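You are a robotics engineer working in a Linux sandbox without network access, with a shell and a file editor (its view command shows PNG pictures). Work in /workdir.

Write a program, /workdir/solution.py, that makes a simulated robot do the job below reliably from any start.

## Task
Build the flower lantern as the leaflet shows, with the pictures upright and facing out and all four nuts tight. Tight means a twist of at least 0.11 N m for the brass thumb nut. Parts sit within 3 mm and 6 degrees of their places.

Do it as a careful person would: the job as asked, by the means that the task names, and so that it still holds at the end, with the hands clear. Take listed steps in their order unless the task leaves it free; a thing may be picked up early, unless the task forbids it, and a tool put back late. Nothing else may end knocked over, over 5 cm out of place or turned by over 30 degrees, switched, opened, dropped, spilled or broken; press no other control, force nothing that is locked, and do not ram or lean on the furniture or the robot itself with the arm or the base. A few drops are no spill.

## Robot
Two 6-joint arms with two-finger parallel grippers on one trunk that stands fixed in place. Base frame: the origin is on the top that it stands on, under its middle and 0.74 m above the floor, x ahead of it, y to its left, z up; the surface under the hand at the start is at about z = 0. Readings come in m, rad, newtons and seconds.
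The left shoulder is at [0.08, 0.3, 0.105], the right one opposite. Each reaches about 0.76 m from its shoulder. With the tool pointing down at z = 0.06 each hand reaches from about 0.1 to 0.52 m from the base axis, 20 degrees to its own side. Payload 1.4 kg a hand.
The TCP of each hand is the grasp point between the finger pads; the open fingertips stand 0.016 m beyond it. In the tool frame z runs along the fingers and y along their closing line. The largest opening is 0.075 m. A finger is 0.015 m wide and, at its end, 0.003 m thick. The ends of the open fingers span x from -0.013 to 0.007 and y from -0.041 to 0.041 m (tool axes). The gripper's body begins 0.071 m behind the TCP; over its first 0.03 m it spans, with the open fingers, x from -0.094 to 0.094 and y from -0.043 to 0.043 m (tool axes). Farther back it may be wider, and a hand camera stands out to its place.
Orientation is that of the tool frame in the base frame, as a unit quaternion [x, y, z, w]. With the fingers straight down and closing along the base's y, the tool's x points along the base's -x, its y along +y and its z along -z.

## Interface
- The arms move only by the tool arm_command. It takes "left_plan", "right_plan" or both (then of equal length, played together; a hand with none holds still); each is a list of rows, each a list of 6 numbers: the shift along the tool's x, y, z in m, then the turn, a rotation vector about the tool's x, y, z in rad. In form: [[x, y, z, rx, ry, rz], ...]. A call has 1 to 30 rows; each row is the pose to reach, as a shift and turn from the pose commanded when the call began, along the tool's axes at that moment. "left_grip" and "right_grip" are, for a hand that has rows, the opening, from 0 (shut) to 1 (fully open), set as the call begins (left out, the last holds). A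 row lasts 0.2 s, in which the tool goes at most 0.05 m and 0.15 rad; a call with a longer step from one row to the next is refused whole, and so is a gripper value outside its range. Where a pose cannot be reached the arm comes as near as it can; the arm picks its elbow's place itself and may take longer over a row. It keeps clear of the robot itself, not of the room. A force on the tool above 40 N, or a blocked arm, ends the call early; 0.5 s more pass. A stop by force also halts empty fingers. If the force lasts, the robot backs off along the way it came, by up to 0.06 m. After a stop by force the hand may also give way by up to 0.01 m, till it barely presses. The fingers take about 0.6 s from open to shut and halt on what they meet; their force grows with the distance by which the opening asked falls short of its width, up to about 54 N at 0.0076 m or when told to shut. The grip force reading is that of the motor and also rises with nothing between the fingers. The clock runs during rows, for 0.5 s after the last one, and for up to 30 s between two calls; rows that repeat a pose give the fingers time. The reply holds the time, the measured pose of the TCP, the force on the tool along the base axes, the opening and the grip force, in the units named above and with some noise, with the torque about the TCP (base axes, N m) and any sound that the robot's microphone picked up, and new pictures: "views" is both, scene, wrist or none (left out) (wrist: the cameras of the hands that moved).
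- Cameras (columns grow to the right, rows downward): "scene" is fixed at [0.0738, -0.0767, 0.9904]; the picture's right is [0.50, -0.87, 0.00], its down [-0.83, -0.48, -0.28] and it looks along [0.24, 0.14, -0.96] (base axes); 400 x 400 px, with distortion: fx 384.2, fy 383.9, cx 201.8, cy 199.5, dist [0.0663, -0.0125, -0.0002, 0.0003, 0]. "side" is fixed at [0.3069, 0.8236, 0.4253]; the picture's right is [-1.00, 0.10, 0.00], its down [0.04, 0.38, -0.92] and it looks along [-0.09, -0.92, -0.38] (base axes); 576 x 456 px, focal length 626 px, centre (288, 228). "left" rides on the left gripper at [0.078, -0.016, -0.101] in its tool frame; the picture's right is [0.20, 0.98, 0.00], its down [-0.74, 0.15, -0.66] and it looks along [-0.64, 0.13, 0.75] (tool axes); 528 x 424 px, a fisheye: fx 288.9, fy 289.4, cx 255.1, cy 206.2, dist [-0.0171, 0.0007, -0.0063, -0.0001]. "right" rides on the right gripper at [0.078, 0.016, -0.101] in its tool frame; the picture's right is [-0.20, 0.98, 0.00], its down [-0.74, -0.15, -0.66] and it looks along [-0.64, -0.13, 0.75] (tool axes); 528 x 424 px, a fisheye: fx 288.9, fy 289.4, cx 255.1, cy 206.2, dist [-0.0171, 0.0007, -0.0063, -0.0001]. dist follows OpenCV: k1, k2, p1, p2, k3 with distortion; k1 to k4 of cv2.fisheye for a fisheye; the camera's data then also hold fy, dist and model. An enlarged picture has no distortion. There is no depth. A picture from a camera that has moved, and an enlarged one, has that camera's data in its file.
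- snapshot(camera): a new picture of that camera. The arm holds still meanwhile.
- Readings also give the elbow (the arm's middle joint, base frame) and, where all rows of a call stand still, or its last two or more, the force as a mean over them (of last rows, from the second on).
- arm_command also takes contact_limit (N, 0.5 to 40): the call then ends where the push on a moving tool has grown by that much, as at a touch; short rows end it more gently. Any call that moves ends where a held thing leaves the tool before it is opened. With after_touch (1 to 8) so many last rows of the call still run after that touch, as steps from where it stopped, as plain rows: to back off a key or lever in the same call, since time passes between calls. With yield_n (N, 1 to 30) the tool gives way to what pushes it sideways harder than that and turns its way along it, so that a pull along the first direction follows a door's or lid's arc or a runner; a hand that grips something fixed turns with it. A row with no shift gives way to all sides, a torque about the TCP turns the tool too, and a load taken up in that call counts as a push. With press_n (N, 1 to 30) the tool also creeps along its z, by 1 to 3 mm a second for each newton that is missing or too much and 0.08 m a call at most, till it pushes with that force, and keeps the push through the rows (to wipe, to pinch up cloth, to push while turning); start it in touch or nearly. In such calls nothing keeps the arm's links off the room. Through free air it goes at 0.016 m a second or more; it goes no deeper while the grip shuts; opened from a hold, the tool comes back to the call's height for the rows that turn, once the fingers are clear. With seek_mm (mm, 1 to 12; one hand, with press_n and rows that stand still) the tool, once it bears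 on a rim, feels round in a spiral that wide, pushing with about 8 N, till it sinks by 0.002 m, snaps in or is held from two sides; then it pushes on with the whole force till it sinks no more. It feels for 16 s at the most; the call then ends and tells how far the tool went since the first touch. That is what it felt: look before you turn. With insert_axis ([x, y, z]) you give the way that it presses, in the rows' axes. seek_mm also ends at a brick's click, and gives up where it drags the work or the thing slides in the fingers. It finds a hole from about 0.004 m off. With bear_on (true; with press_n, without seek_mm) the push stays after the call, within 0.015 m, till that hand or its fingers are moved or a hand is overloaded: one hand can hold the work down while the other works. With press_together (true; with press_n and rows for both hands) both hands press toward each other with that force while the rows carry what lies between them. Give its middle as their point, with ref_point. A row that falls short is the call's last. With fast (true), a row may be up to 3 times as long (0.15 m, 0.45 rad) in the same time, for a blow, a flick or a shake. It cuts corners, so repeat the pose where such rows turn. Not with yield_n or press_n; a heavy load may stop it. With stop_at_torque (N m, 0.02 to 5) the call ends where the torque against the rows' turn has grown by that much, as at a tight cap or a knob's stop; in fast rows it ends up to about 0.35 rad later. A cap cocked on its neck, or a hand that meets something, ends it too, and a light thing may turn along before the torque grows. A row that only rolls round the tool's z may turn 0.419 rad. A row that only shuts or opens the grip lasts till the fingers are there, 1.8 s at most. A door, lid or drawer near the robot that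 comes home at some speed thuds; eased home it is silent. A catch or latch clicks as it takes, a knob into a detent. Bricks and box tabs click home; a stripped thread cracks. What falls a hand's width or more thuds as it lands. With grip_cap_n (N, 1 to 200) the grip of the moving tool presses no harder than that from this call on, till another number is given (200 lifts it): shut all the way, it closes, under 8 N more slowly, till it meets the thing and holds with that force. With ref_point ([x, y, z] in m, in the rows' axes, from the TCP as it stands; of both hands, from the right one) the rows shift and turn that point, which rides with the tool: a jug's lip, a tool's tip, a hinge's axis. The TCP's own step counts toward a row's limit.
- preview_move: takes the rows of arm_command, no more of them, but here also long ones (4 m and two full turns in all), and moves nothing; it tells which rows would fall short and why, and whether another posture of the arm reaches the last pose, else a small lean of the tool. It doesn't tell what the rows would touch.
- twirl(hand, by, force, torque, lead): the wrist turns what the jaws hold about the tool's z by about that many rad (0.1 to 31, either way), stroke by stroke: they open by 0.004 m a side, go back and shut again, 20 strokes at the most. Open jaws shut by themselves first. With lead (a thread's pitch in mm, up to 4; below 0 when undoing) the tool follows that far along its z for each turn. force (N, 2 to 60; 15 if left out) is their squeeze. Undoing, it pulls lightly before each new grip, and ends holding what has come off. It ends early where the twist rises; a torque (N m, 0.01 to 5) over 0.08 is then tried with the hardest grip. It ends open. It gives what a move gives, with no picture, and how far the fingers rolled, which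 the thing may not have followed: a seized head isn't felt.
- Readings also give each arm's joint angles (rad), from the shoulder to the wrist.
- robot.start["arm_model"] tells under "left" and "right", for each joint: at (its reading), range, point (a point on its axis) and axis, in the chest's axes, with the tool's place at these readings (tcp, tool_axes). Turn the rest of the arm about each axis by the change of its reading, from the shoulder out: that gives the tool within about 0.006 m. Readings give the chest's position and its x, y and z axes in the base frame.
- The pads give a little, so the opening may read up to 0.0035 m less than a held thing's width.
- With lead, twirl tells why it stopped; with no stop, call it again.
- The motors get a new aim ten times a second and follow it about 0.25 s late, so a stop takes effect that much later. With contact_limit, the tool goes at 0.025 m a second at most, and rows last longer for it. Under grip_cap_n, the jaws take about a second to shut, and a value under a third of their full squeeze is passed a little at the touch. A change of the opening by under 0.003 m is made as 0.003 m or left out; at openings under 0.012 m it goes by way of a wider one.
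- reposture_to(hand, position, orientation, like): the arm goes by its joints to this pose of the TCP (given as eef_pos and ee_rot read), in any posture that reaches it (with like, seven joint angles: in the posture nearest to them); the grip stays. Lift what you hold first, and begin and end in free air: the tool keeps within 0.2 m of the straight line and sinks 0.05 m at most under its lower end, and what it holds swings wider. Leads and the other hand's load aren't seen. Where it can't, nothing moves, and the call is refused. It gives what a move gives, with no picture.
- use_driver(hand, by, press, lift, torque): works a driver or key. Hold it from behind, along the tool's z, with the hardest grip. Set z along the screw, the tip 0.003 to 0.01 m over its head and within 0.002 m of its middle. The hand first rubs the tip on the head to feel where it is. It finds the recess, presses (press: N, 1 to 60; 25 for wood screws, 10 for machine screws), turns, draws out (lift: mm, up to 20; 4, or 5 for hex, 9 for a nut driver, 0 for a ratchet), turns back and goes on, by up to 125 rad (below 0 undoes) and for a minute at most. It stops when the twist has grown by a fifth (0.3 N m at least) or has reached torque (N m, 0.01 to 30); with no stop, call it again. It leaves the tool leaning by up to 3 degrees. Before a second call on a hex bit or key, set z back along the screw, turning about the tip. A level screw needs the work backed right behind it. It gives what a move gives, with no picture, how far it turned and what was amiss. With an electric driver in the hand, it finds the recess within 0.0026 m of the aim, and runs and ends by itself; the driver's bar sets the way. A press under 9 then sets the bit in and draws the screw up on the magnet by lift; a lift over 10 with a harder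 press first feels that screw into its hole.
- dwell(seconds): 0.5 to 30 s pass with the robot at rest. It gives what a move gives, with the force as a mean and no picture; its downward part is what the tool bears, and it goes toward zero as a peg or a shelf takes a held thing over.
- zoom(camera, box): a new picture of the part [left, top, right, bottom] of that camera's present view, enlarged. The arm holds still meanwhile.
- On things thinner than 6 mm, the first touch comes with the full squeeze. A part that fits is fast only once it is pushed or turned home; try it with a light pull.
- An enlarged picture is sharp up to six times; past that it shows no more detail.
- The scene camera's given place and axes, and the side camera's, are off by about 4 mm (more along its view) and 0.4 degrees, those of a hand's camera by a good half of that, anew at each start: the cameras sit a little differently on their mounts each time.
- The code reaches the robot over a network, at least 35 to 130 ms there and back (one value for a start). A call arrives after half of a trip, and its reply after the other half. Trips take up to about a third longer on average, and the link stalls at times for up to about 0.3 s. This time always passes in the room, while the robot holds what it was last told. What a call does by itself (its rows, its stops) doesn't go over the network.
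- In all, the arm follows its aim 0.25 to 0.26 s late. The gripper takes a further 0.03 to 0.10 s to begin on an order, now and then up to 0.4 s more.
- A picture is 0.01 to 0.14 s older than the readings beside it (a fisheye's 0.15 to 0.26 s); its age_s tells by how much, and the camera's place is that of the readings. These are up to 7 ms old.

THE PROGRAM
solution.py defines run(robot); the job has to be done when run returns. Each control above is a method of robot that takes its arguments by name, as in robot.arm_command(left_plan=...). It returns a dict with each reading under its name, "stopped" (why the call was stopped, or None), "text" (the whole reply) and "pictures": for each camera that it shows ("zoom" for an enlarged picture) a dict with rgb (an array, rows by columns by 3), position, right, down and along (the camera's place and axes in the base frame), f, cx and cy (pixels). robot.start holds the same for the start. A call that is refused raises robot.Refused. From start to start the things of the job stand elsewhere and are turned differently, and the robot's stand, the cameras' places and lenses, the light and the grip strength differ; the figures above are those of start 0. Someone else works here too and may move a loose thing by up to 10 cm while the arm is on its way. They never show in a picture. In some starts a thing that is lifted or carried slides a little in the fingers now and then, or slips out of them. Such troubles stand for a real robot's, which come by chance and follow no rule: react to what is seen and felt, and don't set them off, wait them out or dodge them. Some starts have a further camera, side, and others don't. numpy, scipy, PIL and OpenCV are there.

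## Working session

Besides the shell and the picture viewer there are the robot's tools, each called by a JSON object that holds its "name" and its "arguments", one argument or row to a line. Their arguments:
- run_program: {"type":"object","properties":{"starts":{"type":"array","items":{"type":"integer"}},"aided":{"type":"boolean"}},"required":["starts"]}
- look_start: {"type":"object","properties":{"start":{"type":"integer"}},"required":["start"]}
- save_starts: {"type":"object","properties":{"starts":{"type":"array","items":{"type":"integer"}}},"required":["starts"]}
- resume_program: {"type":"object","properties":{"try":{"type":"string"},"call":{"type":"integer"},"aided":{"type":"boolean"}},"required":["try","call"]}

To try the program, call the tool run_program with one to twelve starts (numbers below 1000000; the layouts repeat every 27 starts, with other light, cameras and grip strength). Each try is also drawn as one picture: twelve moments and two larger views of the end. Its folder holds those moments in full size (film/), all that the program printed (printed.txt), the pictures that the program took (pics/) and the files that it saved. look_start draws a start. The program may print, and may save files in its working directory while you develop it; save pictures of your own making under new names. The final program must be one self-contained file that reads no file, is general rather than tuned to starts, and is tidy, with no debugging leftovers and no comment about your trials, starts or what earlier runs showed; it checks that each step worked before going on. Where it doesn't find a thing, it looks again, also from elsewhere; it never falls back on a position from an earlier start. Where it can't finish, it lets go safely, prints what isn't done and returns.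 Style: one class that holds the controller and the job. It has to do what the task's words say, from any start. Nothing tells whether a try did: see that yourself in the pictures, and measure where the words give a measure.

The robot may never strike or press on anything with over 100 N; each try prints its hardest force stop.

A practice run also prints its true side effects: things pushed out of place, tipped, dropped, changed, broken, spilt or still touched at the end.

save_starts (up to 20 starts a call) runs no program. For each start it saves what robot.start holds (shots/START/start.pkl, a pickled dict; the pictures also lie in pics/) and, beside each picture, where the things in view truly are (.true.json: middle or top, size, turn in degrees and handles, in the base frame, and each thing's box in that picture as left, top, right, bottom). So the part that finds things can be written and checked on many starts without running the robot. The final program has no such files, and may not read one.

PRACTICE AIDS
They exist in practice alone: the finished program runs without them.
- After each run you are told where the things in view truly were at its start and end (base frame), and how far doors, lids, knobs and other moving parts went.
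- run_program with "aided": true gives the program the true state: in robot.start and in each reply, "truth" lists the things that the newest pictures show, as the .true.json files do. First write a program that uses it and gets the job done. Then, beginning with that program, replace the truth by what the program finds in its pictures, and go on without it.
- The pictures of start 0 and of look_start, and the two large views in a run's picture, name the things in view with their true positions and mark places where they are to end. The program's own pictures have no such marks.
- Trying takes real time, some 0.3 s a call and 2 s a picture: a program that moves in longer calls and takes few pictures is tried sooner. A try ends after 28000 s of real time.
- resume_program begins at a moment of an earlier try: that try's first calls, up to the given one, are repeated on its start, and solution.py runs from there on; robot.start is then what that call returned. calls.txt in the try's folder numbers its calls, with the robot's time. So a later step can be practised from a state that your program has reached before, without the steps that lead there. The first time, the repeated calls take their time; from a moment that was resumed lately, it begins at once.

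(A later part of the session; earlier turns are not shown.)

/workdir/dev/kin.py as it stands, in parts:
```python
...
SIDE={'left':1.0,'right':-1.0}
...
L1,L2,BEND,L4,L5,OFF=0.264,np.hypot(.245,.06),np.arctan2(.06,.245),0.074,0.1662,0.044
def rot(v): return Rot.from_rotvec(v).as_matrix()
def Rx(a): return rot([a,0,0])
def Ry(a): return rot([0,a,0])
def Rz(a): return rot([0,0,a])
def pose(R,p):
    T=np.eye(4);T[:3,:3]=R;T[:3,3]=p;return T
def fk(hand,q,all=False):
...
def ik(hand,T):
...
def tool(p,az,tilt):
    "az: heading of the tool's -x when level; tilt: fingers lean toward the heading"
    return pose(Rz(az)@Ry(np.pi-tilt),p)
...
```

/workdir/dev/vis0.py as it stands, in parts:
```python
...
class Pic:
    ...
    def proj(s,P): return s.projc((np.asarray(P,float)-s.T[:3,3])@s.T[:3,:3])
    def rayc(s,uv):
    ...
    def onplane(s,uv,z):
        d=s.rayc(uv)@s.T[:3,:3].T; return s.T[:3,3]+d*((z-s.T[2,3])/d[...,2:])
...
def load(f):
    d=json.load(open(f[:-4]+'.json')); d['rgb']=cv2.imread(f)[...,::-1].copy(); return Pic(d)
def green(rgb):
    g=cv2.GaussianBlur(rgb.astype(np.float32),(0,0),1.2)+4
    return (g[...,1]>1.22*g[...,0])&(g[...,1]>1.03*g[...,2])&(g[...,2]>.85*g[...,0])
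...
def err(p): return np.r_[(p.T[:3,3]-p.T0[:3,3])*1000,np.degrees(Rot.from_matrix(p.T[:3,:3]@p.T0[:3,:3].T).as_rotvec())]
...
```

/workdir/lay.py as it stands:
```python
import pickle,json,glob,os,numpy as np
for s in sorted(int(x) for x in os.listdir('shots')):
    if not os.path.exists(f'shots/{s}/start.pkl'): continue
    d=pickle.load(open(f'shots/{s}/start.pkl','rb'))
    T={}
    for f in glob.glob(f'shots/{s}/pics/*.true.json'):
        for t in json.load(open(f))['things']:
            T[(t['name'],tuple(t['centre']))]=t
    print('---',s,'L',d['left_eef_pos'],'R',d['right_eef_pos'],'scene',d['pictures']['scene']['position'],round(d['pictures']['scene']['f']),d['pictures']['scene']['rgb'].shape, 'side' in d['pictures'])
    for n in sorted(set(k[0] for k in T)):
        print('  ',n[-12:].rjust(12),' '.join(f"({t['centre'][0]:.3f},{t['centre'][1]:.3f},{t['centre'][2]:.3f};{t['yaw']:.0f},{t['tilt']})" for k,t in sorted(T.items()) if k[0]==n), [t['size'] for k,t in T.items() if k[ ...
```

```bash
cd /workdir/dev; cat > vis1.py <<'E'
from vis0 import *
import pickle,time
def gridpts(p,M,res=.0004):
    "M: mat pose (top plane centre)"
    m=cv2.erode(green(p.rgb).astype(np.uint8),np.ones((5,5),np.uint8),borderValue=0)
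    y,x=np.nonzero(m[::6,::6])
    if len(x)<30: return np.zeros((0,2)),np.zeros(0,int)
    X=(p.onplane(np.c_[x,y]*6.,M[2,3])-M[:3,3])@M[:3,:3]
    lo=np.maximum(X.min(0)[:2],[-.17,-.33]); hi=np.minimum(X.max(0)[:2],[.17,.33])
    if (hi-lo).min()<.01: return np.zeros((0,2)),np.zeros(0,int)
    g=cv2.GaussianBlur(np.log(p.rgb.astype(np.float32).sum(-1)+20),(0,0),.7)
    UV=[];F=[]
    for k in (0,1):
        a=np.arange(lo[k],hi[k],res); b=np.arange(lo[1-k],hi[1-k],.001)
        A,B=np.meshgrid(a,b); to=lambda A,B: p.proj(M[:3,3]+A[...,None]*M[:3,k]+B[...,None]*M[:3,1-k]).astype(np.float32)
        uv=to(A,B); o=cv2.remap(g,uv,None,cv2.INTER_LINEAR); mm=cv2.remap(m,uv,None,cv2.INTER_NEAREST)
        mm=cv2.erode(mm,np.ones((7,11),np.uint8),borderValue=0)[::4]>0
        o=cv2.blur(o,(1,7))[::4]; o=ndi.gaussian_filter1d(o,1.3,axis=1)
        r=np.minimum(o-np.roll(o,4,1),o-np.roll(o,-4,1)); c=2*o-np.roll(o,4,1)-np.roll(o,-4,1)
        pk=mm&(c==cv2.dilate(c,np.ones((1,41),np.uint8)))&(r>.012)
        i,j=np.nonzero(pk); j=np.clip(j,1,len(a)-2)
        d=.5*(c[i,j-1]-c[i,j+1])/np.minimum(c[i,j-1]-2*c[i,j]+c[i,j+1],-1e-6)
        UV.append(to(a[j]+np.clip(d,-1,1)*res,b[::4][i])); F.append(np.full(len(i),k))
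    return np.concatenate(UV).astype(float),np.concatenate(F)
PITCH=.02
def gridres(R,c,d,fam):
    idx=np.arange(len(d)); dw=d@R.T; t=c[2]/-dw[:,2]; X=c+dw*t[:,None]
    r=X[idx,fam]%PITCH-PITCH/2
    g=np.eye(3)[fam]-np.outer(dw[idx,fam]/dw[:,2],[0,0,1])
    return r,np.c_[g,np.cross(dw*t[:,None],g)],1/(t*np.linalg.norm(g,axis=1))
def gridfit2(p,M,sp=.008,sr=.04):
    uv,fam=gridpts(p,M)
    if len(uv)<40: return None
    d=p.rayc(uv); T=np.linalg.inv(M)@p.T; R,c=T[:3,:3],T[:3,3]
    sub=np.random.default_rng(0).permutation(len(d))[:240]
    r,J,k=gridres(R,c,d[sub],fam[sub]); S=np.array([sp]*3+[sr]*3)
    Jc=J.copy()
    for f in (0,1): Jc[fam[sub]==f]-=J[fam[sub]==f].mean(0)
    dx=np.random.default_rng(1).normal(size=(6000,6))*S; dx[0]=0
    ph=((r+dx@Jc.T)*(2*np.pi/PITCH)).astype(np.float32); one=np.eye(2,dtype=np.float32)[fam[sub]]
    sc=np.hypot(np.cos(ph)@one,np.sin(ph)@one).sum(1)
    best=None
    for i in np.argsort(-sc)[:4]:
        R1,c1=rot(dx[i,3:])@R,c+[0,0,dx[i,2]]
        r,J,k=gridres(R1,c1,d,fam)
        for f in (0,1): c1[f]-=np.angle(np.exp(2j*np.pi*r[fam==f]/PITCH).sum())*PITCH/2/np.pi
        for s in (3,2,1.5,1,.7,.5,.4,.3,.3,.3):
            r,J,k=gridres(R1,c1,d,fam); sig=np.hypot(.25/(k*p.f[0]),.00005); W=1/(1+(r/np.maximum(s*.001,2*sig))**2)**2/sig**2
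            H=J.T@(J*W[:,None]); e=-np.linalg.solve(H+np.diag(1/S**2),J.T@(W*r)); c1=c1+e[:3]; R1=rot(e[3:])@R1
        inl=(abs(r)<3*sig).mean()
        if best is None or inl>best[0]: best=(inl,R1,c1,H,np.median(abs(r)/sig))
    inl,R1,c1,H,med=best
    c1[:2]=c[:2]+(c1[:2]-c[:2]+.01)%.02-.01
    p.T=M@pose(R1,c1)
    return dict(n=len(d),inl=inl,med=med,H=H,sd=np.sqrt(np.diag(np.linalg.inv(H+np.eye(6)))))
def logpics(run):
    for e in pickle.load(open(glob.glob(f'/workdir/runs/{run}/log.pkl')[0],'rb')):
        if 'pic' in e: yield e,Pic(dict(e['pic'],rgb=cv2.imdecode(e['pic']['rgb'],1)))
if __name__=='__main__':
    np.set_printoptions(precision=2,suppress=True,linewidth=200)
    M=pose(np.eye(3),[.315,.1,.009]); out={}
    for s in (3,30,57,84):
        out[s]=[]
        for e,p in logpics(f'005_start{s}'):
            t=time.time(); o=gridfit2(p,M)
            if o: out[s].append((e['tag'],e['r'],p.T0,p.T,o,e['cmd']))
            if s==30 and e['tag'][:3]!='rig': print(e['tag'],err(p),o and (o['n'],round(o['inl'].item(),2),round(o['med'].item(),2)),o and o['sd'][:3]*1000,round(time.time()-t,2))
    pickle.dump(out,open('cal.pkl','wb'))
E
python3 vis1.py
```

```text
scene [-0.6   3.76  0.63  0.1   0.24  0.14] (1170, 0.99, 0.31) [0.41 0.43 0.28] 0.22
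scene [0.17 3.22 0.69 0.13 0.28 0.14] (944, 0.96, 0.28) [0.36 0.4  0.29] 0.15
left [-4.22 -9.29 -4.63  1.56 -2.79 -1.23] (361, 0.98, 0.53) [0.14 0.16 0.15] 0.11
left [-6.    3.55 -3.48  1.08 -3.57 -0.65] (306, 0.94, 0.63) [0.28 0.21 0.17] 0.1
left [-3.72  6.68 -4.79  0.77 -3.3  -1.86] (621, 0.98, 0.41) [0.1  0.09 0.1 ] 0.14
left [-7.87  2.49 -7.26 -0.02 -3.39 -1.28] (915, 0.97, 0.32) [0.08 0.08 0.09] 0.14
left [-4.66  3.93 -5.49 -0.14 -3.86 -1.33] (652, 0.97, 0.27) [0.11 0.13 0.16] 0.13
leftrep [-4.68  3.93 -5.43 -0.14 -3.87 -1.33] (668, 0.97, 0.29) [0.11 0.12 0.15] 0.27
leftrep [-4.7   3.89 -5.43 -0.13 -3.88 -1.33] (653, 0.96, 0.31) [0.11 0.12 0.15] 0.12
leftrep [-4.56  3.84 -5.32 -0.12 -3.84 -1.32] (645, 0.96, 0.32) [0.11 0.12 0.16] 0.17
leftrep [-4.76  3.81 -5.46 -0.12 -3.89 -1.32] (656, 0.96, 0.31) [0.12 0.13 0.16] 0.18
left [-4.15  3.03 -3.95  0.99 -3.7  -1.32] (402, 0.98, 0.42) [0.2  0.15 0.14] 0.12
left [-3.94  3.88 -0.15  1.09 -3.52 -1.46] (402, 0.98, 0.51) [0.23 0.24 0.29] 0.21
left [-5.2   5.42 -6.15  0.52 -2.94 -1.63] (321, 0.98, 0.26) [0.22 0.23 0.22] 0.15
left [-3.61  7.22 -3.41  1.05 -2.83 -1.55] (385, 0.99, 0.51) [0.16 0.16 0.23] 0.12
left [-8.5   3.52 -4.47 -0.05 -2.91 -1.56] (665, 0.94, 0.28) [0.08 0.09 0.08] 0.32
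leftrep [-8.73  3.4  -4.46 -0.07 -2.92 -1.58] (656, 0.95, 0.27) [0.08 0.09 0.08] 0.15
leftrep [-8.69  3.27 -4.42 -0.07 -2.91 -1.57] (672, 0.93, 0.27) [0.08 0.09 0.08] 0.26
leftrep [-8.77  3.25 -4.48 -0.07 -2.93 -1.57] (663, 0.93, 0.25) [0.08 0.09 0.08] 0.17
leftrep [-8.7   3.34 -4.4  -0.08 -2.91 -1.58] (665, 0.94, 0.27) [0.08 0.09 0.08] 0.15
left [-5.82  3.6  -4.38  0.3  -2.94 -1.43] (246, 0.99, 0.24) [0.1  0.18 0.15] 0.1
left [-3.8   6.86 -4.69  1.31 -3.59 -1.79] (547, 0.98, 0.43) [0.09 0.1  0.09] 0.16
left [-1.98  6.51  0.59  1.34 -3.6  -1.57] (433, 0.99, 0.4) [0.15 0.12 0.21] 0.15
left [-9.93  2.2  -6.09 -0.37 -2.87 -1.58] (904, 0.97, 0.29) [0.07 0.07 0.08] 0.23
left [-7.07  5.63 -1.56  1.98 -3.71 -0.81] (197, 0.99, 0.63) [0.62 0.46 0.47] 0.08
leftrep [-6.59  6.38 -1.93  1.86 -3.67 -0.9 ] (199, 1.0, 0.69) [0.58 0.43 0.47] 0.07
leftrep [-7.05  5.79 -1.71  1.95 -3.71 -0.83] (198, 1.0, 0.59) [0.61 0.43 0.47] 0.11
leftrep [-7.69  5.58 -2.12  1.98 -3.85 -0.81] (196, 1.0, 0.6) [0.62 0.44 0.47] 0.12
leftrep [-6.91  6.3  -2.08  1.87 -3.73 -0.88] (200, 0.99, 0.68) [0.6  0.41 0.47] 0.11
left [-4.56  5.61 -5.24  0.42 -3.13 -1.72] (553, 0.95, 0.39) [0.11 0.12 0.1 ] 0.25
left [-2.67  5.    1.55  0.89 -3.6  -1.49] (484, 0.97, 0.43) [0.12 0.11 0.16] 0.3
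left [-4.13  7.04 -5.05  1.13 -3.28 -1.04] (269, 0.99, 0.26) [0.17 0.18 0.33] 0.17
left [-3.63  8.45 -3.99  1.29 -2.83 -1.82] (394, 0.99, 0.45) [0.2  0.15 0.16] 0.24
left [-5.14  5.06 -5.99  0.3  -3.22 -1.45] (602, 0.95, 0.25) [0.1  0.12 0.09] 0.26
leftrep [-5.19  5.07 -6.18  0.3  -3.24 -1.44] (619, 0.94, 0.26) [0.09 0.11 0.09] 0.29
leftrep [-5.27  5.1  -6.16  0.3  -3.25 -1.44] (613, 0.95, 0.27) [0.09 0.12 0.09] 0.3
leftrep [-5.13  5.09 -6.12  0.3  -3.23 -1.44] (615, 0.94, 0.28) [0.09 0.11 0.09] 0.28
leftrep [-5.21  5.03 -6.15  0.31 -3.24 -1.44] (613, 0.94, 0.29) [0.1  0.11 0.09] 0.29
left [-5.54  6.94 -5.72  0.66 -2.93 -1.81] (409, 0.96, 0.26) [0.11 0.18 0.14] 0.24
left [-7.38  3.67 -7.74  0.12 -3.5  -1.42] (993, 0.95, 0.3) [0.07 0.07 0.07] 0.4
left [-3.44  8.76 -3.56  2.19 -2.92 -0.82] (306, 1.0, 0.71) [0.21 0.18 0.28] 0.18
left [-4.87  4.06 -3.69  1.25 -3.79 -0.86] (276, 0.92, 0.49) [0.27 0.26 0.16] 0.22
left [-6.18  3.29 -6.83 -0.1  -3.2  -1.55] (823, 0.95, 0.27) [0.09 0.08 0.07] 0.29
leftrep [-6.23  3.19 -6.85 -0.08 -3.21 -1.54] (837, 0.96, 0.26) [0.08 0.08 0.07] 0.28
leftrep [-6.22  3.29 -6.85 -0.1  -3.22 -1.54] (831, 0.95, 0.27) [0.08 0.08 0.07] 0.28
leftrep [-6.18  3.21 -6.8  -0.09 -3.2  -1.54] (832, 0.95, 0.28) [0.08 0.08 0.07] 0.23
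leftrep [-6.2   3.21 -6.8  -0.08 -3.21 -1.53] (832, 0.94, 0.3) [0.09 0.08 0.07] 0.28
left [-3.52  7.12 -1.25  1.43 -3.39 -1.01] (275, 0.99, 0.66) [0.2  0.21 0.26] 0.24
```

```bash
cd /workdir/dev; cat > cal.py <<'E'
from vis1 import *
from scipy.optimize import least_squares
np.set_printoptions(precision=2,suppress=True,linewidth=200)
D=pickle.load(open('cal.pkl','rb'))
def logm(T): return np.r_[T[:3,3],Rot.from_matrix(T[:3,:3]).as_rotvec()]
def expm(v): return pose(rot(v[3:]),v[:3])
def torques(h,q):
    def U(q):
        T,P=fk(h,q,True); return 9.81*(1.2*(P[0][2]+P[1][2])/2+1.0*(P[1][2]+P[2][2])/2+.4*P[2][2]+.4*P[3][2]+.7*(T@[-.03,0,-.1,1])[2])
    return np.array([(U(q+1e-4*e)-U(q))/1e-4 for e in np.eye(6)])
if __name__=='__main__':
  for s in D:
    for h in SIDE:
        E=[e for e in D[s] if e[0]==h]
        Tt=[pose(Rot.from_quat(e[1][h+'_ee_rot']).as_matrix(),e[1][h+'_eef_pos']) for e in E]
        # zoom replies carry no readings: use the camera's read pose and the mean mount
        C=[np.linalg.inv(t)@e[2] for t,e in zip(Tt,E)]; Cm=expm(np.median([logm(c) for c in C],0))
        Q=np.array([ik(h,e[2]@np.linalg.inv(Cm)) for e in E]); tau=np.array([torques(h,q) for q in Q])
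        dirs=np.sign(np.diff(Q,axis=0,prepend=Q[:1]))
        def res(x,use,raw=False):
            out=[]
            for q,t,d,e in zip(Q,tau,dirs,E):
                qq=q+x[:6]-use[0]*x[12:18]*t*[1,.1,.1,1,1,1]+use[1]*x[18:24]*d+use[2]*x[24:30]*(q-Q.mean(0))
                T=expm(x[30:36]*use[3])@fk(h,qq)@Cm@expm(x[6:12])
                r=np.r_[T[:3,3]-e[3][:3,3],Rot.from_matrix(T[:3,:3]@e[3][:3,:3].T).as_rotvec()]
                if raw or True: r[:2]=(r[:2]+.01)%.02-.01
                out.append(r if raw else np.linalg.cholesky(np.linalg.inv(np.linalg.inv(e[4]['H'])*4+np.diag([.0002]*3+[.0006]*3)**2)).T@r)
            return np.array(out) if raw else np.r_[np.concatenate(out),x/np.array([.04]*6+[.003]*3+[.005]*3+[.03]*6+[.01]*6+[.02]*6+[.003]*3+[.005]*3)]
        for use in ((0,0,0,0),(1,0,0,0),(1,1,0,0),(1,1,1,1)):
            x=np.zeros(36); x[3]=-.02
            x=least_squares(res,x,args=(use,),loss='soft_l1',max_nfev=15).x; r=res(x,use,True)
            print(s,h,use,'mad mm',np.median(abs(r[:,:3]),0)*1480,'deg',np.degrees(np.median(abs(r[:,3:]),0))*1.48)
            if use==(1,1,0,0): print('    off',np.degrees(x[:6]),'mount',x[6:9]*1000,np.degrees(x[9:12]),'\n    compl',np.degrees(x[12:18]),'lash',np.degrees(x[18:24]))
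  print(logm(Cm),tau.mean(0),tau.std(0))
E
python3 cal.py
```

```text
3 left (0, 0, 0, 0) mad mm [2.3  2.23 2.42] deg [0.26 0.17 0.15]
3 left (1, 0, 0, 0) mad mm [2.42 1.99 1.76] deg [0.21 0.35 0.14]
3 left (1, 1, 0, 0) mad mm [2.17 2.27 1.27] deg [0.24 0.19 0.1 ]
    off [ 0.85 -1.38  0.25 -1.01  1.97 -0.69] mount [ 2.25 -5.68 -2.51] [-0.47 -0.33  0.48] 
    compl [ 0.   -0.18  0.07  0.36  0.18  0.07] lash [-0.09  0.16 -0.02  0.   -0.18 -0.04]
3 left (1, 1, 1, 1) mad mm [0.48 0.36 0.41] deg [0.1  0.09 0.09]
3 right (0, 0, 0, 0) mad mm [1.3  0.68 0.91] deg [0.22 0.19 0.09]
3 right (1, 0, 0, 0) mad mm [1.2  0.81 1.16] deg [0.16 0.07 0.1 ]
3 right (1, 1, 0, 0) mad mm [1.31 0.97 1.05] deg [0.18 0.08 0.08]
    off [ 0.03 -2.09  0.52 -0.58  1.17 -0.73] mount [ 1.61 -1.12 -1.71] [-0.08 -0.03 -0.09] 
    compl [-0.    1.03  2.96  0.45  0.95  0.03] lash [-0.04 -0.04 -0.02  0.05 -0.04  0.01]
3 right (1, 1, 1, 1) mad mm [0.36 0.45 0.29] deg [0.06 0.06 0.05]
30 left (0, 0, 0, 0) mad mm [2.3  2.23 2.51] deg [0.27 0.15 0.14]
30 left (1, 0, 0, 0) mad mm [2.45 1.98 1.7 ] deg [0.22 0.17 0.16]
30 left (1, 1, 0, 0) mad mm [2.74 1.86 1.59] deg [0.2  0.26 0.06]
    off [ 0.78 -2.54  4.74 -2.55  1.98 -1.42] mount [ 0.27 -1.98 -4.35] [-0.37  0.05  0.07] 
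    compl [ 0.    1.44 -4.98  0.23  0.21  2.74] lash [-0.08  0.02 -0.03  0.01 -0.13  0.01]
30 left (1, 1, 1, 1) mad mm [0.68 0.88 0.47] deg [0.11 0.09 0.12]
30 right (0, 0, 0, 0) mad mm [2.42 0.86 0.49] deg [0.21 0.14 0.12]
30 right (1, 0, 0, 0) mad mm [2.83 0.65 0.55] deg [0.18 0.1  0.11]
30 right (1, 1, 0, 0) mad mm [2.63 0.57 0.69] deg [0.22 0.09 0.06]
    off [ 0.98  0.7   0.67 -1.46  0.85  0.17] mount [5.98 2.99 0.86] [-0.33 -0.23 -0.35] 
    compl [ 0.    0.08 -0.34  0.63  1.75  2.17] lash [-0.1  -0.05 -0.02  0.02 -0.03 -0.06]
30 right (1, 1, 1, 1) mad mm [0.32 0.32 0.37] deg [0.04 0.05 0.06]
57 left (0, 0, 0, 0) mad mm [2.09 1.88 2.27] deg [0.27 0.16 0.12]
57 left (1, 0, 0, 0) mad mm [2.42 1.62 1.35] deg [0.15 0.26 0.14]
57 left (1, 1, 0, 0) mad mm [2.27 1.79 1.17] deg [0.17 0.24 0.06]
    off [ 0.77 -2.48  3.58 -1.97  1.98 -1.28] mount [-0.32 -3.18 -1.87] [-0.1  -0.23 -0.13] 
    compl [-0.    1.83 -4.09  0.22  1.35  3.36] lash [-0.02 -0.04 -0.03  0.   -0.06  0.08]
57 left (1, 1, 1, 1) mad mm [0.34 0.41 0.52] deg [0.09 0.08 0.06]
57 right (0, 0, 0, 0) mad mm [2.35 1.04 0.92] deg [0.24 0.12 0.13]
57 right (1, 0, 0, 0) mad mm [3.01 1.04 0.72] deg [0.19 0.09 0.16]
57 right (1, 1, 0, 0) mad mm [2.76 0.72 1.04] deg [0.17 0.09 0.11]
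    off [ 0.95  0.66 -0.03 -1.45  0.79  0.1 ] mount [5.49 1.24 0.81] [-0.27 -0.28 -0.43] 
    compl [-0.    0.08  0.82  0.89  1.38  1.04] lash [-0.11 -0.09 -0.05  0.04 -0.07 -0.09]
57 right (1, 1, 1, 1) mad mm [0.42 0.33 0.37] deg [0.07 0.09 0.07]
84 left (0, 0, 0, 0) mad mm [2.48 2.61 2.59] deg [0.27 0.11 0.17]
84 left (1, 0, 0, 0) mad mm [2.63 1.98 1.48] deg [0.16 0.24 0.17]
84 left (1, 1, 0, 0) mad mm [5.5  4.25 1.99] deg [0.23 0.24 0.07]
    off [-1.53 -1.37  7.55 -1.99  1.67 -3.31] mount [ 14.02  -7.82 -10.92] [ 0.   -0.59 -0.44] 
    compl [ -0.     0.95 -14.7    1.1    1.63   3.95] lash [-0.09  0.05 -0.02 -0.18 -0.02 -0.  ]
84 left (1, 1, 1, 1) mad mm [0.39 0.43 0.4 ] deg [0.07 0.08 0.08]
84 right (0, 0, 0, 0) mad mm [2.63 0.89 0.67] deg [0.22 0.13 0.14]
84 right (1, 0, 0, 0) mad mm [2.96 0.9  0.52] deg [0.12 0.06 0.13]
84 right (1, 1, 0, 0) mad mm [2.56 0.68 0.57] deg [0.15 0.06 0.06]
    off [ 0.94  0.54  0.49 -1.72  0.92  0.02] mount [ 5.17  2.01 -3.98] [-0.27 -0.23 -0.36] 
    compl [-0.    0.16  0.68  0.57  1.52  1.36] lash [-0.12 -0.07 -0.03  0.05 -0.03 -0.07]
84 right (1, 1, 1, 1) mad mm [0.29 0.31 0.29] deg [0.05 0.04 0.05]
[ 0.08  0.02 -0.1  -0.52 -0.63  1.69] [ 0.   -5.64 -5.02 -0.38  0.01  0.  ] [0.   1.89 0.14 0.1  0.07 0.01]
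```

```bash
cd /workdir/dev; sed -i 's/for use in ((0,0,0,0),(1,0,0,0),(1,1,0,0),(1,1,1,1)):/for use in ((1,0,1,0),(1,0,0,1),(1,1,1,0)):/; s/if use==(1,1,0,0): print(\(.*\))$/if use==(1,1,1,0): print(\1,"gain%",x[24:30]*100)/' cal.py; python3 cal.py
```

```text
3 left (1, 0, 1, 0) mad mm [2.12 1.92 1.5 ] deg [0.25 0.31 0.23]
3 left (1, 0, 0, 1) mad mm [0.58 0.75 0.65] deg [0.14 0.11 0.15]
3 left (1, 1, 1, 0) mad mm [2.08 1.9  1.56] deg [0.22 0.32 0.16]
    off [ 0.69 -1.63  0.57 -1.07  1.79 -0.8 ] mount [ 1.64 -4.88 -1.65] [-0.6  -0.27  0.54] 
    compl [-0.   -0.36  0.18  0.49  0.29  0.1 ] lash [-0.05  0.13  0.05  0.02 -0.08  0.05] gain% [ 1.1   0.97 -0.75 -0.44 -0.85  0.16]
3 right (1, 0, 1, 0) mad mm [1.14 0.74 1.1 ] deg [0.19 0.08 0.1 ]
3 right (1, 0, 0, 1) mad mm [0.36 0.39 0.36] deg [0.06 0.06 0.08]
3 right (1, 1, 1, 0) mad mm [1.34 0.79 1.11] deg [0.16 0.09 0.09]
    off [ 0.02 -2.9   1.23 -0.15  1.12 -0.71] mount [ 1.9  -1.29 -0.59] [-0.32  0.02 -0.04] 
    compl [-0.    2.44  1.41  0.17 -2.18  2.25] lash [-0.07 -0.02  0.01  0.06 -0.04  0.02] gain% [ 0.76 -2.52 -0.74 -0.64 -2.34  0.33]
30 left (1, 0, 1, 0) mad mm [2.05 1.98 1.65] deg [0.16 0.24 0.17]
30 left (1, 0, 0, 1) mad mm [3.51 1.79 5.08] deg [0.13 0.09 0.19]
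30 left (1, 1, 1, 0) mad mm [1.83 1.9  1.38] deg [0.22 0.29 0.2 ]
    off [ 0.73 -1.72  3.76 -1.83  1.92 -1.45] mount [-0.15 -3.16 -1.96] [-0.57  0.04  0.07] 
    compl [-0.   -0.75 -3.76  0.   -0.89  2.11] lash [-0.13  0.02 -0.01  0.03 -0.12  0.04] gain% [ 1.67  2.77 -0.32 -1.27 -1.09  0.4 ]
30 right (1, 0, 1, 0) mad mm [3.03 0.68 0.58] deg [0.17 0.1  0.14]
30 right (1, 0, 0, 1) mad mm [0.5  0.38 0.26] deg [0.04 0.08 0.08]
30 right (1, 1, 1, 0) mad mm [2.57 0.56 0.65] deg [0.2 0.1 0.1]
    off [ 0.99  0.18  0.88 -1.51  0.89  0.19] mount [5.92 2.98 0.59] [-0.26 -0.24 -0.35] 
    compl [ 0.    0.98 -0.7   0.55  2.88  2.43] lash [-0.08 -0.05 -0.01 -0.   -0.04 -0.09] gain% [-0.29 -1.31 -0.16  0.22  0.81  0.05]
57 left (1, 0, 1, 0) mad mm [1.95 1.52 1.25] deg [0.14 0.25 0.18]
57 left (1, 0, 0, 1) mad mm [0.26 0.4  0.47] deg [0.08 0.09 0.14]
57 left (1, 1, 1, 0) mad mm [1.87 1.61 1.31] deg [0.18 0.25 0.19]
    off [ 0.7  -1.7   1.3  -1.45  1.94 -1.1 ] mount [-0.25 -4.05  0.37] [-0.25 -0.4   0.04] 
    compl [ 0.   -0.38 -0.07  0.27  0.58  0.43] lash [-0.09  0.02  0.01  0.02 -0.05  0.07] gain% [ 1.83  2.3  -0.27 -0.3  -0.85  0.43]
57 right (1, 0, 1, 0) mad mm [2.9  0.75 0.71] deg [0.16 0.08 0.17]
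57 right (1, 0, 0, 1) mad mm [0.39 0.32 0.38] deg [0.07 0.09 0.1 ]
57 right (1, 1, 1, 0) mad mm [3.07 0.8  0.97] deg [0.17 0.09 0.11]
    off [ 0.97 -0.59  0.63 -1.54  0.82  0.13] mount [5.43 1.41 0.4 ] [-0.23 -0.28 -0.43] 
    compl [ 0.    2.29 -0.33  0.83  2.03  1.32] lash [-0.08 -0.08 -0.03  0.02 -0.08 -0.12] gain% [-0.32 -3.24 -0.29  0.29  0.51  0.1 ]
84 left (1, 0, 1, 0) mad mm [2.09 1.85 1.65] deg [0.17 0.32 0.26]
84 left (1, 0, 0, 1) mad mm [0.31 0.4  0.36] deg [0.07 0.06 0.17]
84 left (1, 1, 1, 0) mad mm [4.59 4.03 2.37] deg [0.25 0.22 0.11]
    off [-1.21 -0.72  0.58 -1.17  1.74 -2.81] mount [15.43 -9.38 -8.07] [ 0.03 -0.67 -0.27] 
    compl [-0.   -0.7  -1.84  0.55  1.39  0.67] lash [-0.09 -0.03 -0.07 -0.19 -0.05  0.03] gain% [ 0.41  3.22  1.07  1.29  0.24 -0.06]
84 right (1, 0, 1, 0) mad mm [2.71 0.83 0.53] deg [0.12 0.07 0.13]
84 right (1, 0, 0, 1) mad mm [0.37 0.31 0.38] deg [0.05 0.06 0.09]
84 right (1, 1, 1, 0) mad mm [2.41 0.75 0.59] deg [0.18 0.05 0.07]
    off [ 0.94 -0.47  1.17 -1.89  0.96  0.02] mount [ 5.17  2.31 -4.51] [-0.18 -0.24 -0.37] 
    compl [-0.    1.92 -0.47  0.6   2.03  1.09] lash [-0.11 -0.07 -0.02  0.05 -0.03 -0.07] gain% [-0.29 -2.43 -0.1   0.27  0.45 -0.13]
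[ 0.08  0.02 -0.1  -0.52 -0.63  1.69] [ 0.   -5.64 -5.02 -0.38  0.01  0.  ] [0.   1.89 0.14 0.1  0.07 0.01]
```

```bash
cd /workdir/dev; cat > cal2.py <<'E'
from cal import *
import sys
def chain(h,q,g):
    "g: 7x6 geometric errors before each joint and at the camera"
    s=SIDE[h]
    T=pose(np.eye(3),[.06,.3*s,.0])@expm(g[0])@pose(Rz(-s*q[0]),0)@pose(np.eye(3),[.02,0,.105])@expm(g[1])@pose(Ry(q[1]),0)@pose(np.eye(3),[0,0,L1])@expm(g[2])@pose(Ry(q[2]-BEND),0)@pose(np.eye(3),[0,0,L2])@expm(g[3])
    T=T@pose(Ry(q[3]+BEND),0)@pose(np.eye(3),[0,0,L4])@expm(g[4])@pose(Rx(-s*(q[4]-np.pi/2)),0)@expm(g[5])@pose(Rz(-s*q[5]),0)@pose(np.eye(3),[OFF,0,L5])
    return T
for s in D:
    for h in SIDE:
        E=[e for e in D[s] if e[0]==h]
        Tt=[pose(Rot.from_quat(e[1][h+'_ee_rot']).as_matrix(),e[1][h+'_eef_pos']) for e in E]
        C=[np.linalg.inv(t)@e[2] for t,e in zip(Tt,E)]; Cm=expm(np.median([logm(c) for c in C],0))
        Q=np.array([ik(h,e[2]@np.linalg.inv(Cm)) for e in E]); tau=np.array([torques(h,q) for q in Q])
        dirs=np.sign(np.diff(Q,axis=0,prepend=Q[:1]))
        LW=[np.linalg.cholesky(np.linalg.inv(np.linalg.inv(e[4]['H'])*4+np.diag([.0002]*3+[.0006]*3)**2)).T for e in E]
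        def res(x,use,raw=False):
            out=[]
            for q,t,d,e,W in zip(Q,tau,dirs,E,LW):
                qq=q+x[:6]-use[0]*x[12:18]*t*[1,.1,.1,1,1,1]+use[1]*x[18:24]*d+use[2]*x[24:30]*(q-Q.mean(0))
                g=np.zeros((6,6)); g[0]=x[30:36]; g[2:5,2]=x[36:39]*use[3]
                T=chain(h,qq,g)@Cm@expm(x[6:12])
                r=np.r_[T[:3,3]-e[3][:3,3],Rot.from_matrix(T[:3,:3]@e[3][:3,:3].T).as_rotvec()]
                r[:2]=(r[:2]+.01)%.02-.01
                out.append(r if raw else W@r)
            return np.array(out) if raw else np.r_[np.concatenate(out),x/np.array([.04]*6+[.003]*3+[.005]*3+[.03]*6+[.01]*6+[.02]*6+[.02]*3+[.02]*3+[.003]*3)]
        for use in ((0,0,0,0),(1,1,1,1)):
            x=np.zeros(39); x[3]=-.02
            x=least_squares(res,x,args=(use,),loss='soft_l1',max_nfev=20).x; r=res(x,use,True)
            print(s,h,use,'mad mm',np.median(abs(r[:,:3]),0)*1480,'deg',np.degrees(np.median(abs(r[:,3:]),0))*1.48)
            print('    off',np.degrees(x[:6]),'mount',x[6:9]*1000,np.degrees(x[9:12]),'base',x[30:33]*1000,np.degrees(x[33:36]))
            if use[0]: print('    compl',np.degrees(x[12:18]),'lash',np.degrees(x[18:24]),'gain',x[24:30]*100,'len',x[36:39]*1000)
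E
python3 cal2.py
```

```text
3 left (0, 0, 0, 0) mad mm [0.57 0.76 0.58] deg [0.17 0.11 0.15]
    off [ 0.21  0.8  -0.87 -1.65  1.4  -1.61] mount [-0.91  3.39 -2.15] [-0.1   0.02  0.07] base [-9.55 27.21 -7.11] [-0.07 -0.82 -0.05]
3 left (1, 1, 1, 1) mad mm [0.61 0.42 0.32] deg [0.11 0.13 0.1 ]
    off [ 0.17  0.04 -0.28 -1.55  1.49 -0.86] mount [ 0.67  1.14 -0.18] [-0.11 -0.47  0.56] base [10.39 27.28 -4.57] [-0.06 -0.83 -0.17]
    compl [ 0.    0.16 -0.1   0.15  0.18 -0.01] lash [-0.11  0.06 -0.01 -0.02 -0.06 -0.03] gain [ 0.12  0.29  0.01 -0.55 -0.64 -0.08] len [-0.52  2.81  0.21]
3 right (0, 0, 0, 0) mad mm [0.47 0.56 0.43] deg [0.18 0.1  0.08]
    off [ 0.17 -0.11 -0.24  0.28  0.49 -0.28] mount [ 3.89  3.4  -2.18] [-0.01 -0.12 -0.2 ] base [  1.07 -10.46  -7.54] [-0.44 -0.52  0.04]
3 right (1, 1, 1, 1) mad mm [0.35 0.42 0.27] deg [0.04 0.07 0.05]
    off [ 0.21 -1.07  0.46  0.16  0.52 -0.25] mount [ 3.81  1.8  -0.9 ] [-0.08 -0.12 -0.19] base [  1.18 -10.35  -6.4 ] [-0.19 -0.67  0.05]
    compl [-0.    1.27  0.14 -0.13 -0.11 -0.84] lash [-0.08 -0.02 -0.02 -0.   -0.07 -0.04] gain [ 0.12 -1.45 -0.47 -0.7  -0.6   0.14] len [0.86 2.19 0.03]
30 left (0, 0, 0, 0) mad mm [4.55 1.83 4.44] deg [0.24 0.12 0.16]
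    off [ 0.34  0.84  0.23 -2.81  1.7  -1.35] mount [ 27.96   2.56 -11.9 ] [-0.03  0.02  0.27] base [ 0.83 38.74 -6.48] [-0.29 -0.71 -0.3 ]
30 left (1, 1, 1, 1) mad mm [0.24 0.22 0.47] deg [0.05 0.07 0.04]
    off [ 0.24  0.49 -0.01 -2.04  1.54 -1.4 ] mount [-1.01 -1.48  1.82] [-0.07 -0.13  0.2 ] base [-9.14 47.8  -2.11] [-0.17 -1.01 -0.2 ]
    compl [-0.    0.14  0.    0.06  0.2  -0.17] lash [-0.14  0.   -0.01 -0.   -0.09 -0.04] gain [ 0.01  0.36 -0.16 -0.86 -0.83  0.02] len [ 0.05  1.41 -0.13]
30 right (0, 0, 0, 0) mad mm [0.52 0.52 0.43] deg [0.15 0.09 0.09]
    off [ 0.12  0.26 -0.76  0.6   0.47 -0.43] mount [ 1.1   3.89 -1.43] [0.02 0.06 0.02] base [ 1.01 10.52 -9.16] [-0.19 -0.67  0.03]
30 right (1, 1, 1, 1) mad mm [0.35 0.31 0.35] deg [0.04 0.05 0.03]
    off [ 0.12  0.14  0.4  -0.17  0.5  -0.44] mount [0.89 1.81 0.12] [-0.07  0.09  0.04] base [ 1.39 11.54 -3.09] [ 0.05 -0.81  0.03]
    compl [-0.   -0.09  0.04  0.36 -0.15  0.13] lash [-0.06 -0.03 -0.03 -0.01 -0.06 -0.04] gain [-0.01  1.09  0.23 -0.03 -0.88  0.11] len [-0.72  0.25  0.1 ]
57 left (0, 0, 0, 0) mad mm [0.3  0.76 0.42] deg [0.19 0.09 0.13]
    off [ 0.21  0.67 -0.46 -2.    1.5  -1.58] mount [-1.83  1.31  0.35] [ 0.27 -0.29 -0.12] base [-8.9  26.99 -5.18] [-0.02 -0.81 -0.05]
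57 left (1, 1, 1, 1) mad mm [0.82 0.9  0.61] deg [0.08 0.16 0.06]
    off [ 0.34  0.03 -0.33 -1.32  1.63 -0.77] mount [-0.13 -8.89  8.86] [ 0.17 -0.5   0.31] base [-7.53 46.42 -2.83] [-0.2  -0.92 -0.34]
    compl [-0.    0.43 -0.09 -0.06  0.43  0.05] lash [-0.07 -0.07 -0.06 -0.04 -0.07  0.06] gain [ 0.31  0.69  0.09 -0.53 -0.68  0.07] len [ 0.09  3.11 -7.57]
57 right (0, 0, 0, 0) mad mm [0.75 0.57 0.48] deg [0.18 0.09 0.11]
    off [ 0.2   0.3  -0.58  0.4   0.47 -0.42] mount [ 0.78  3.14 -1.39] [ 0.09  0.02 -0.01] base [ 1.17  9.43 -8.47] [-0.2  -0.72  0.05]
57 right (1, 1, 1, 1) mad mm [0.42 0.32 0.4 ] deg [0.07 0.08 0.07]
    off [ 0.2  -0.44  0.38 -0.33  0.55 -0.44] mount [0.6  0.75 0.55] [-0.01  0.07  0.03] base [ 1.36 10.68 -3.12] [ 0.07 -0.82  0.05]
    compl [-0.    0.97  0.4   0.37 -0.59 -0.1 ] lash [-0.08 -0.03 -0.02  0.01 -0.08 -0.04] gain [ 0.19 -0.73 -0.15 -0.14 -1.27  0.13] len [ 0.05  0.03 -0.11]
84 left (0, 0, 0, 0) mad mm [0.38 0.99 0.39] deg [0.18 0.04 0.14]
    off [ 0.26  0.63 -0.23 -2.19  1.5  -1.48] mount [ 0.41  3.11 -1.61] [ 0.18 -0.14 -0.1 ] base [-9.04  8.05 -5.16] [-0.04 -0.82 -0.06]
84 left (1, 1, 1, 1) mad mm [0.29 0.53 0.42] deg [0.07 0.07 0.08]
    off [ 0.35  0.74  0.   -2.47  1.54 -1.42] mount [ 0.5  -0.74  1.28] [ 0.13 -0.11 -0.08] base [-8.89  8.24 -0.68] [-0.23 -1.03 -0.09]
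    compl [-0.   -0.12  0.32  0.38  0.83 -0.38] lash [-0.11  0.01  0.01 -0.   -0.05  0.  ] gain [-0.07  0.45 -0.22 -0.33 -0.58 -0.07] len [-0.31  0.6  -1.19]
84 right (0, 0, 0, 0) mad mm [0.45 0.46 0.36] deg [0.15 0.06 0.09]
    off [ 0.2   0.1  -0.44  0.33  0.49 -0.46] mount [ 0.25  2.12 -5.21] [0.04 0.02 0.  ] base [ 1.58  9.31 -7.88] [-0.32 -0.68  0.05]
84 right (1, 1, 1, 1) mad mm [0.26 0.3  0.31] deg [0.04 0.04 0.05]
    off [ 0.18 -0.18  0.11  0.16  0.56 -0.5 ] mount [ 0.19  0.67 -4.04] [-0.09  0.08  0.05] base [ 1.67 10.51 -4.76] [-0.1  -0.74  0.05]
    compl [-0.    0.14  0.14  0.23 -0.86  0.39] lash [-0.08 -0.02 -0.01  0.01 -0.06 -0.04] gain [ 0.14  0.45 -0.07 -0.58 -1.27  0.09] len [-0.09  0.58  0.82]
```

```bash
cd /workdir/dev
python3 -c "
from cal import *
for s in (3,30):
  E=[e for e in D[s] if e[0][:4]=='left']
  for a,b in zip(E,E[1:]):
    if b[0]=='leftrep' and a[0]=='left': print()
    if b[0]=='leftrep': print((b[2][:3,3]-a[2][:3,3])*1000,end=' ')
  print('\ncmd drift',[np.round((np.array(e[1]['left_eef_pos'])-e[5]['left'][:3,3])*1000,1).tolist() for e in E if e[0]=='left'][::3])
import vis0
M=pose(np.eye(3),[.315,.1,.009])
for vis0.PIX in (0,.5):
  for f in ('156','157','162','163','168','169','171','172'):
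    p=load(f'../runs/004_start3/pics/{f}_zoom.png'); o=gridfit2(p,M); print(vis0.PIX,f,err(p),round(o['med'],2),o['sd'][:3]*1000)
"
```

```text
[0. 0. 0.] [0. 0. 0.] [0. 0. 0.] [0. 0. 0.] 
[0.1 0.  0. ] [0.  0.1 0. ] [0. 0. 0.] [0. 0. 0.] 
[-0.1 -0.1  0. ] [0. 0. 0.] [0.  0.1 0. ] [0. 0. 0.] 
[0.  0.1 0. ] [0. 0. 0.] [0. 0. 0.] [0. 0. 0.] 
[0. 0. 0.] [0. 0. 0.] [0. 0. 0.] [0. 0. 0.] 
cmd drift [[0.3, 0.0, 1.8], [-0.3, 0.4, 0.9], [0.6, -1.9, -0.1], [-0.2, 0.4, -1.3], [-1.2, 0.7, -0.1], [2.2, -1.9, -0.7], [-0.1, -1.1, -1.7], [0.9, 1.8, -1.4], [-0.0, -0.8, -0.2]]

[0. 0. 0.] [0. 0. 0.] [0. 0. 0.] [0. 0. 0.] 
[0. 0. 0.] [0.  0.1 0. ] [0. 0. 0.] [0. 0. 0.] 
[0. 0. 0.] [0. 0. 0.] [0. 0. 0.] [0. 0. 0.] 
[0.  0.  0.1] [0. 0. 0.] [0. 0. 0.] [0. 0. 0.] 
[0. 0. 0.] [0. 0. 0.] [0. 0. 0.] [0. 0. 0.] 
cmd drift [[1.3, -0.1, 0.8], [-1.3, 2.1, -0.3], [1.0, -2.6, -0.1], [0.0, -0.2, -0.5], [-0.6, 0.8, -0.4], [1.7, 0.4, 1.7], [-1.1, -1.4, -0.3], [-0.6, 1.7, -1.2], [0.7, -0.4, -0.8]]
0 156 [-5.34  5.98 -2.99  0.42 -3.53 -1.24] 0.25 [0.1  0.11 0.1 ]
0 157 [-9.7   4.05 -2.68  0.71 -3.92 -0.96] 0.82 [0.41 0.65 0.51]
0 162 [-5.42  7.83 -4.38  0.71 -3.25 -1.38] 0.17 [0.07 0.13 0.1 ]
0 163 [-5.61  8.34 -2.92  0.62 -3.09 -1.43] 0.26 [0.07 0.12 0.17]
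0 168 [-3.31 -6.97 -3.04 -0.83 -1.17  0.61] 0.62 [0.06 0.07 0.06]
0 169 [-4.41 -6.22 -3.91 -1.   -1.57  0.44] 0.84 [0.1  0.13 0.17]
0 171 [-2.9  -5.51 -2.83 -0.85 -1.02  0.68] 0.71 [0.14 0.12 0.08]
0 172 [-3.14 -5.44 -3.2  -0.87 -1.12  0.66] 0.35 [0.41 0.44 0.41]
0.5 156 [-5.1   5.97 -3.08  0.4  -3.45 -1.28] 0.27 [0.1  0.12 0.1 ]
0.5 157 [-9.63  4.15 -2.68  0.69 -3.88 -0.99] 0.79 [0.41 0.69 0.54]
0.5 162 [-5.25  8.04 -4.39  0.62 -3.19 -1.43] 0.15 [0.06 0.13 0.1 ]
0.5 163 [-5.55  8.31 -3.45  0.6  -3.13 -1.45] 0.21 [0.07 0.12 0.18]
0.5 168 [-3.24 -6.96 -3.07 -0.89 -1.12  0.58] 0.59 [0.05 0.07 0.06]
0.5 169 [-4.39 -6.22 -3.89 -1.03 -1.54  0.42] 0.82 [0.1  0.12 0.17]
0.5 171 [-2.87 -5.49 -2.93 -0.91 -0.99  0.66] 0.71 [0.14 0.12 0.08]
0.5 172 [-3.08 -5.44 -3.19 -0.9  -1.09  0.65] 0.35 [0.41 0.44 0.41]
```

```bash
cd /workdir/dev; cat > t2.py <<'E'
from vis1 import *
from scipy.sparse import lil_matrix
np.set_printoptions(precision=2,suppress=True,linewidth=220)
M=pose(np.eye(3),[.315,.1,.009]); V=[]
for s in (3,30,57):
    for e,p in logpics(f'005_start{s}'):
        if 'rep' in e['tag']: continue
        T0=p.T.copy(); o=gridfit2(p,M)
        if not o or o['inl']<.8: continue
        # resolve the 20 mm ambiguity by the mat's outline
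        best=None; g=green(p.rgb); y,x=np.mgrid[0:g.shape[0]:3,0:g.shape[1]:3]; gg=g[::3,::3]
        X=(p.onplane(np.stack([x,y],-1),.009)-M[:3,3])[...,:2]; dn=(p.rayc(np.stack([x,y],-1))@p.T[:3,:3].T)[...,2]<0
        sh=np.array({'left':[-.005,.005,0],'right':[-.003,-.006,0],'scene':[0,0,0]}[e['tag']])
        d=p.T[:3,3]-T0[:3,3]-sh; p.T[:2,3]-=np.round(d[:2]/.02)*.02
        uv,fam=gridpts(p,M); V.append([np.linalg.inv(M)@p.T,p.rayc(uv),fam,p.f[0],p])
off=np.zeros((2,40))
for it in range(25):
    num=np.zeros((2,40));den=np.zeros((2,40))+1e-9; meds=[]
    for v in V:
        T,d,fam,f,p=v; R,c=T[:3,:3],T[:3,3]
        r,J,k=gridres(R,c,d,fam); dw=d@R.T; X=c+dw*(c[2]/-dw[:,2])[:,None]; i=np.clip(np.floor(X[np.arange(len(d)),fam]/.02).astype(int)+20,0,39)
        r=r-off[fam,i]; sig=np.hypot(.25/(k*f),.00005); W=1/(1+(r/np.maximum(.0005,2*sig))**2)**2/sig**2
        e=-np.linalg.solve(J.T@(J*W[:,None])+np.eye(6),J.T@(W*r)); v[0]=pose(rot(e[3:])@R,c+e[:3]); r=r+J@e
        np.add.at(num,(fam,i),W*r); np.add.at(den,(fam,i),W); meds.append(np.median(abs(r)/sig))
    off+=1.5*num/np.maximum(den,1e9)
    if it%8==0: print(np.mean(meds))
print(off[0,12:28]*1000); print(off[1,4:36]*1000); print(np.log10(den[0,12:28]),np.log10(den[1,4:36]))
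acc=0;n=0
X,Y=np.meshgrid(np.arange(.16,-.16,-.0005),np.arange(.32,-.32,-.0005),indexing='ij')
for T,d,fam,f,p in V:
    p.T=M@T; uv=p.proj(np.stack([X,Y,0*X],-1)+M[:3,3]).astype(np.float32)
    g=np.log(p.rgb.astype(np.float32).sum(-1)+20); g=g-cv2.GaussianBlur(g,(0,0),4); m=cv2.erode(green(p.rgb).astype(np.float32),np.ones((3,3)))
    m=cv2.remap(m,uv,None,0); acc=acc+m*np.clip(cv2.remap(g,uv,None,1),-.08,.1); n=n+m
cv2.imwrite('../m.png',np.clip((100+acc/(n+.01)*1500)*(n>.5),0,255))
E
python3 t2.py
```

```text
0.35030715286679853
0.26668439578897485
0.2641542018980498
0.26436546022374424
[ 0.    0.   -0.   -0.01 -0.01  0.    0.03 -0.42  0.04  0.03  0.02  0.02  0.03  0.05 -0.42  0.  ]
[-0.25 -0.44 -0.38 -0.12 -0.04 -0.01  0.03  0.06  0.11  0.13  0.16  0.21  0.22  0.15 -0.37 -0.32  0.08 -0.37  0.08 -0.43  0.08  0.06  0.04  0.01 -0.45 -0.02 -0.01 -0.04 -0.05 -0.32 -0.33  0.  ]
[-9.   10.8  11.09 11.   10.88 10.98 10.95 10.85 10.62 10.33 10.38 10.49 10.66 10.65  9.59 -9.  ] [ 8.83 10.08 10.35 10.57 10.36 10.45 10.55 10.58 10.65 10.67 10.69 10.81 10.57 10.27 10.26 10.45 10.41 10.45 10.41 10.46 10.87 10.69 10.13 10.44 10.57 10.    9.4   9.09  8.65  8.43  8.75 -9.  ][ WARN:0@74.012] global loadsave.cpp:1063 imwrite_ Unsupported depth image for selected encoder is fallbacked to CV_8U.
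```

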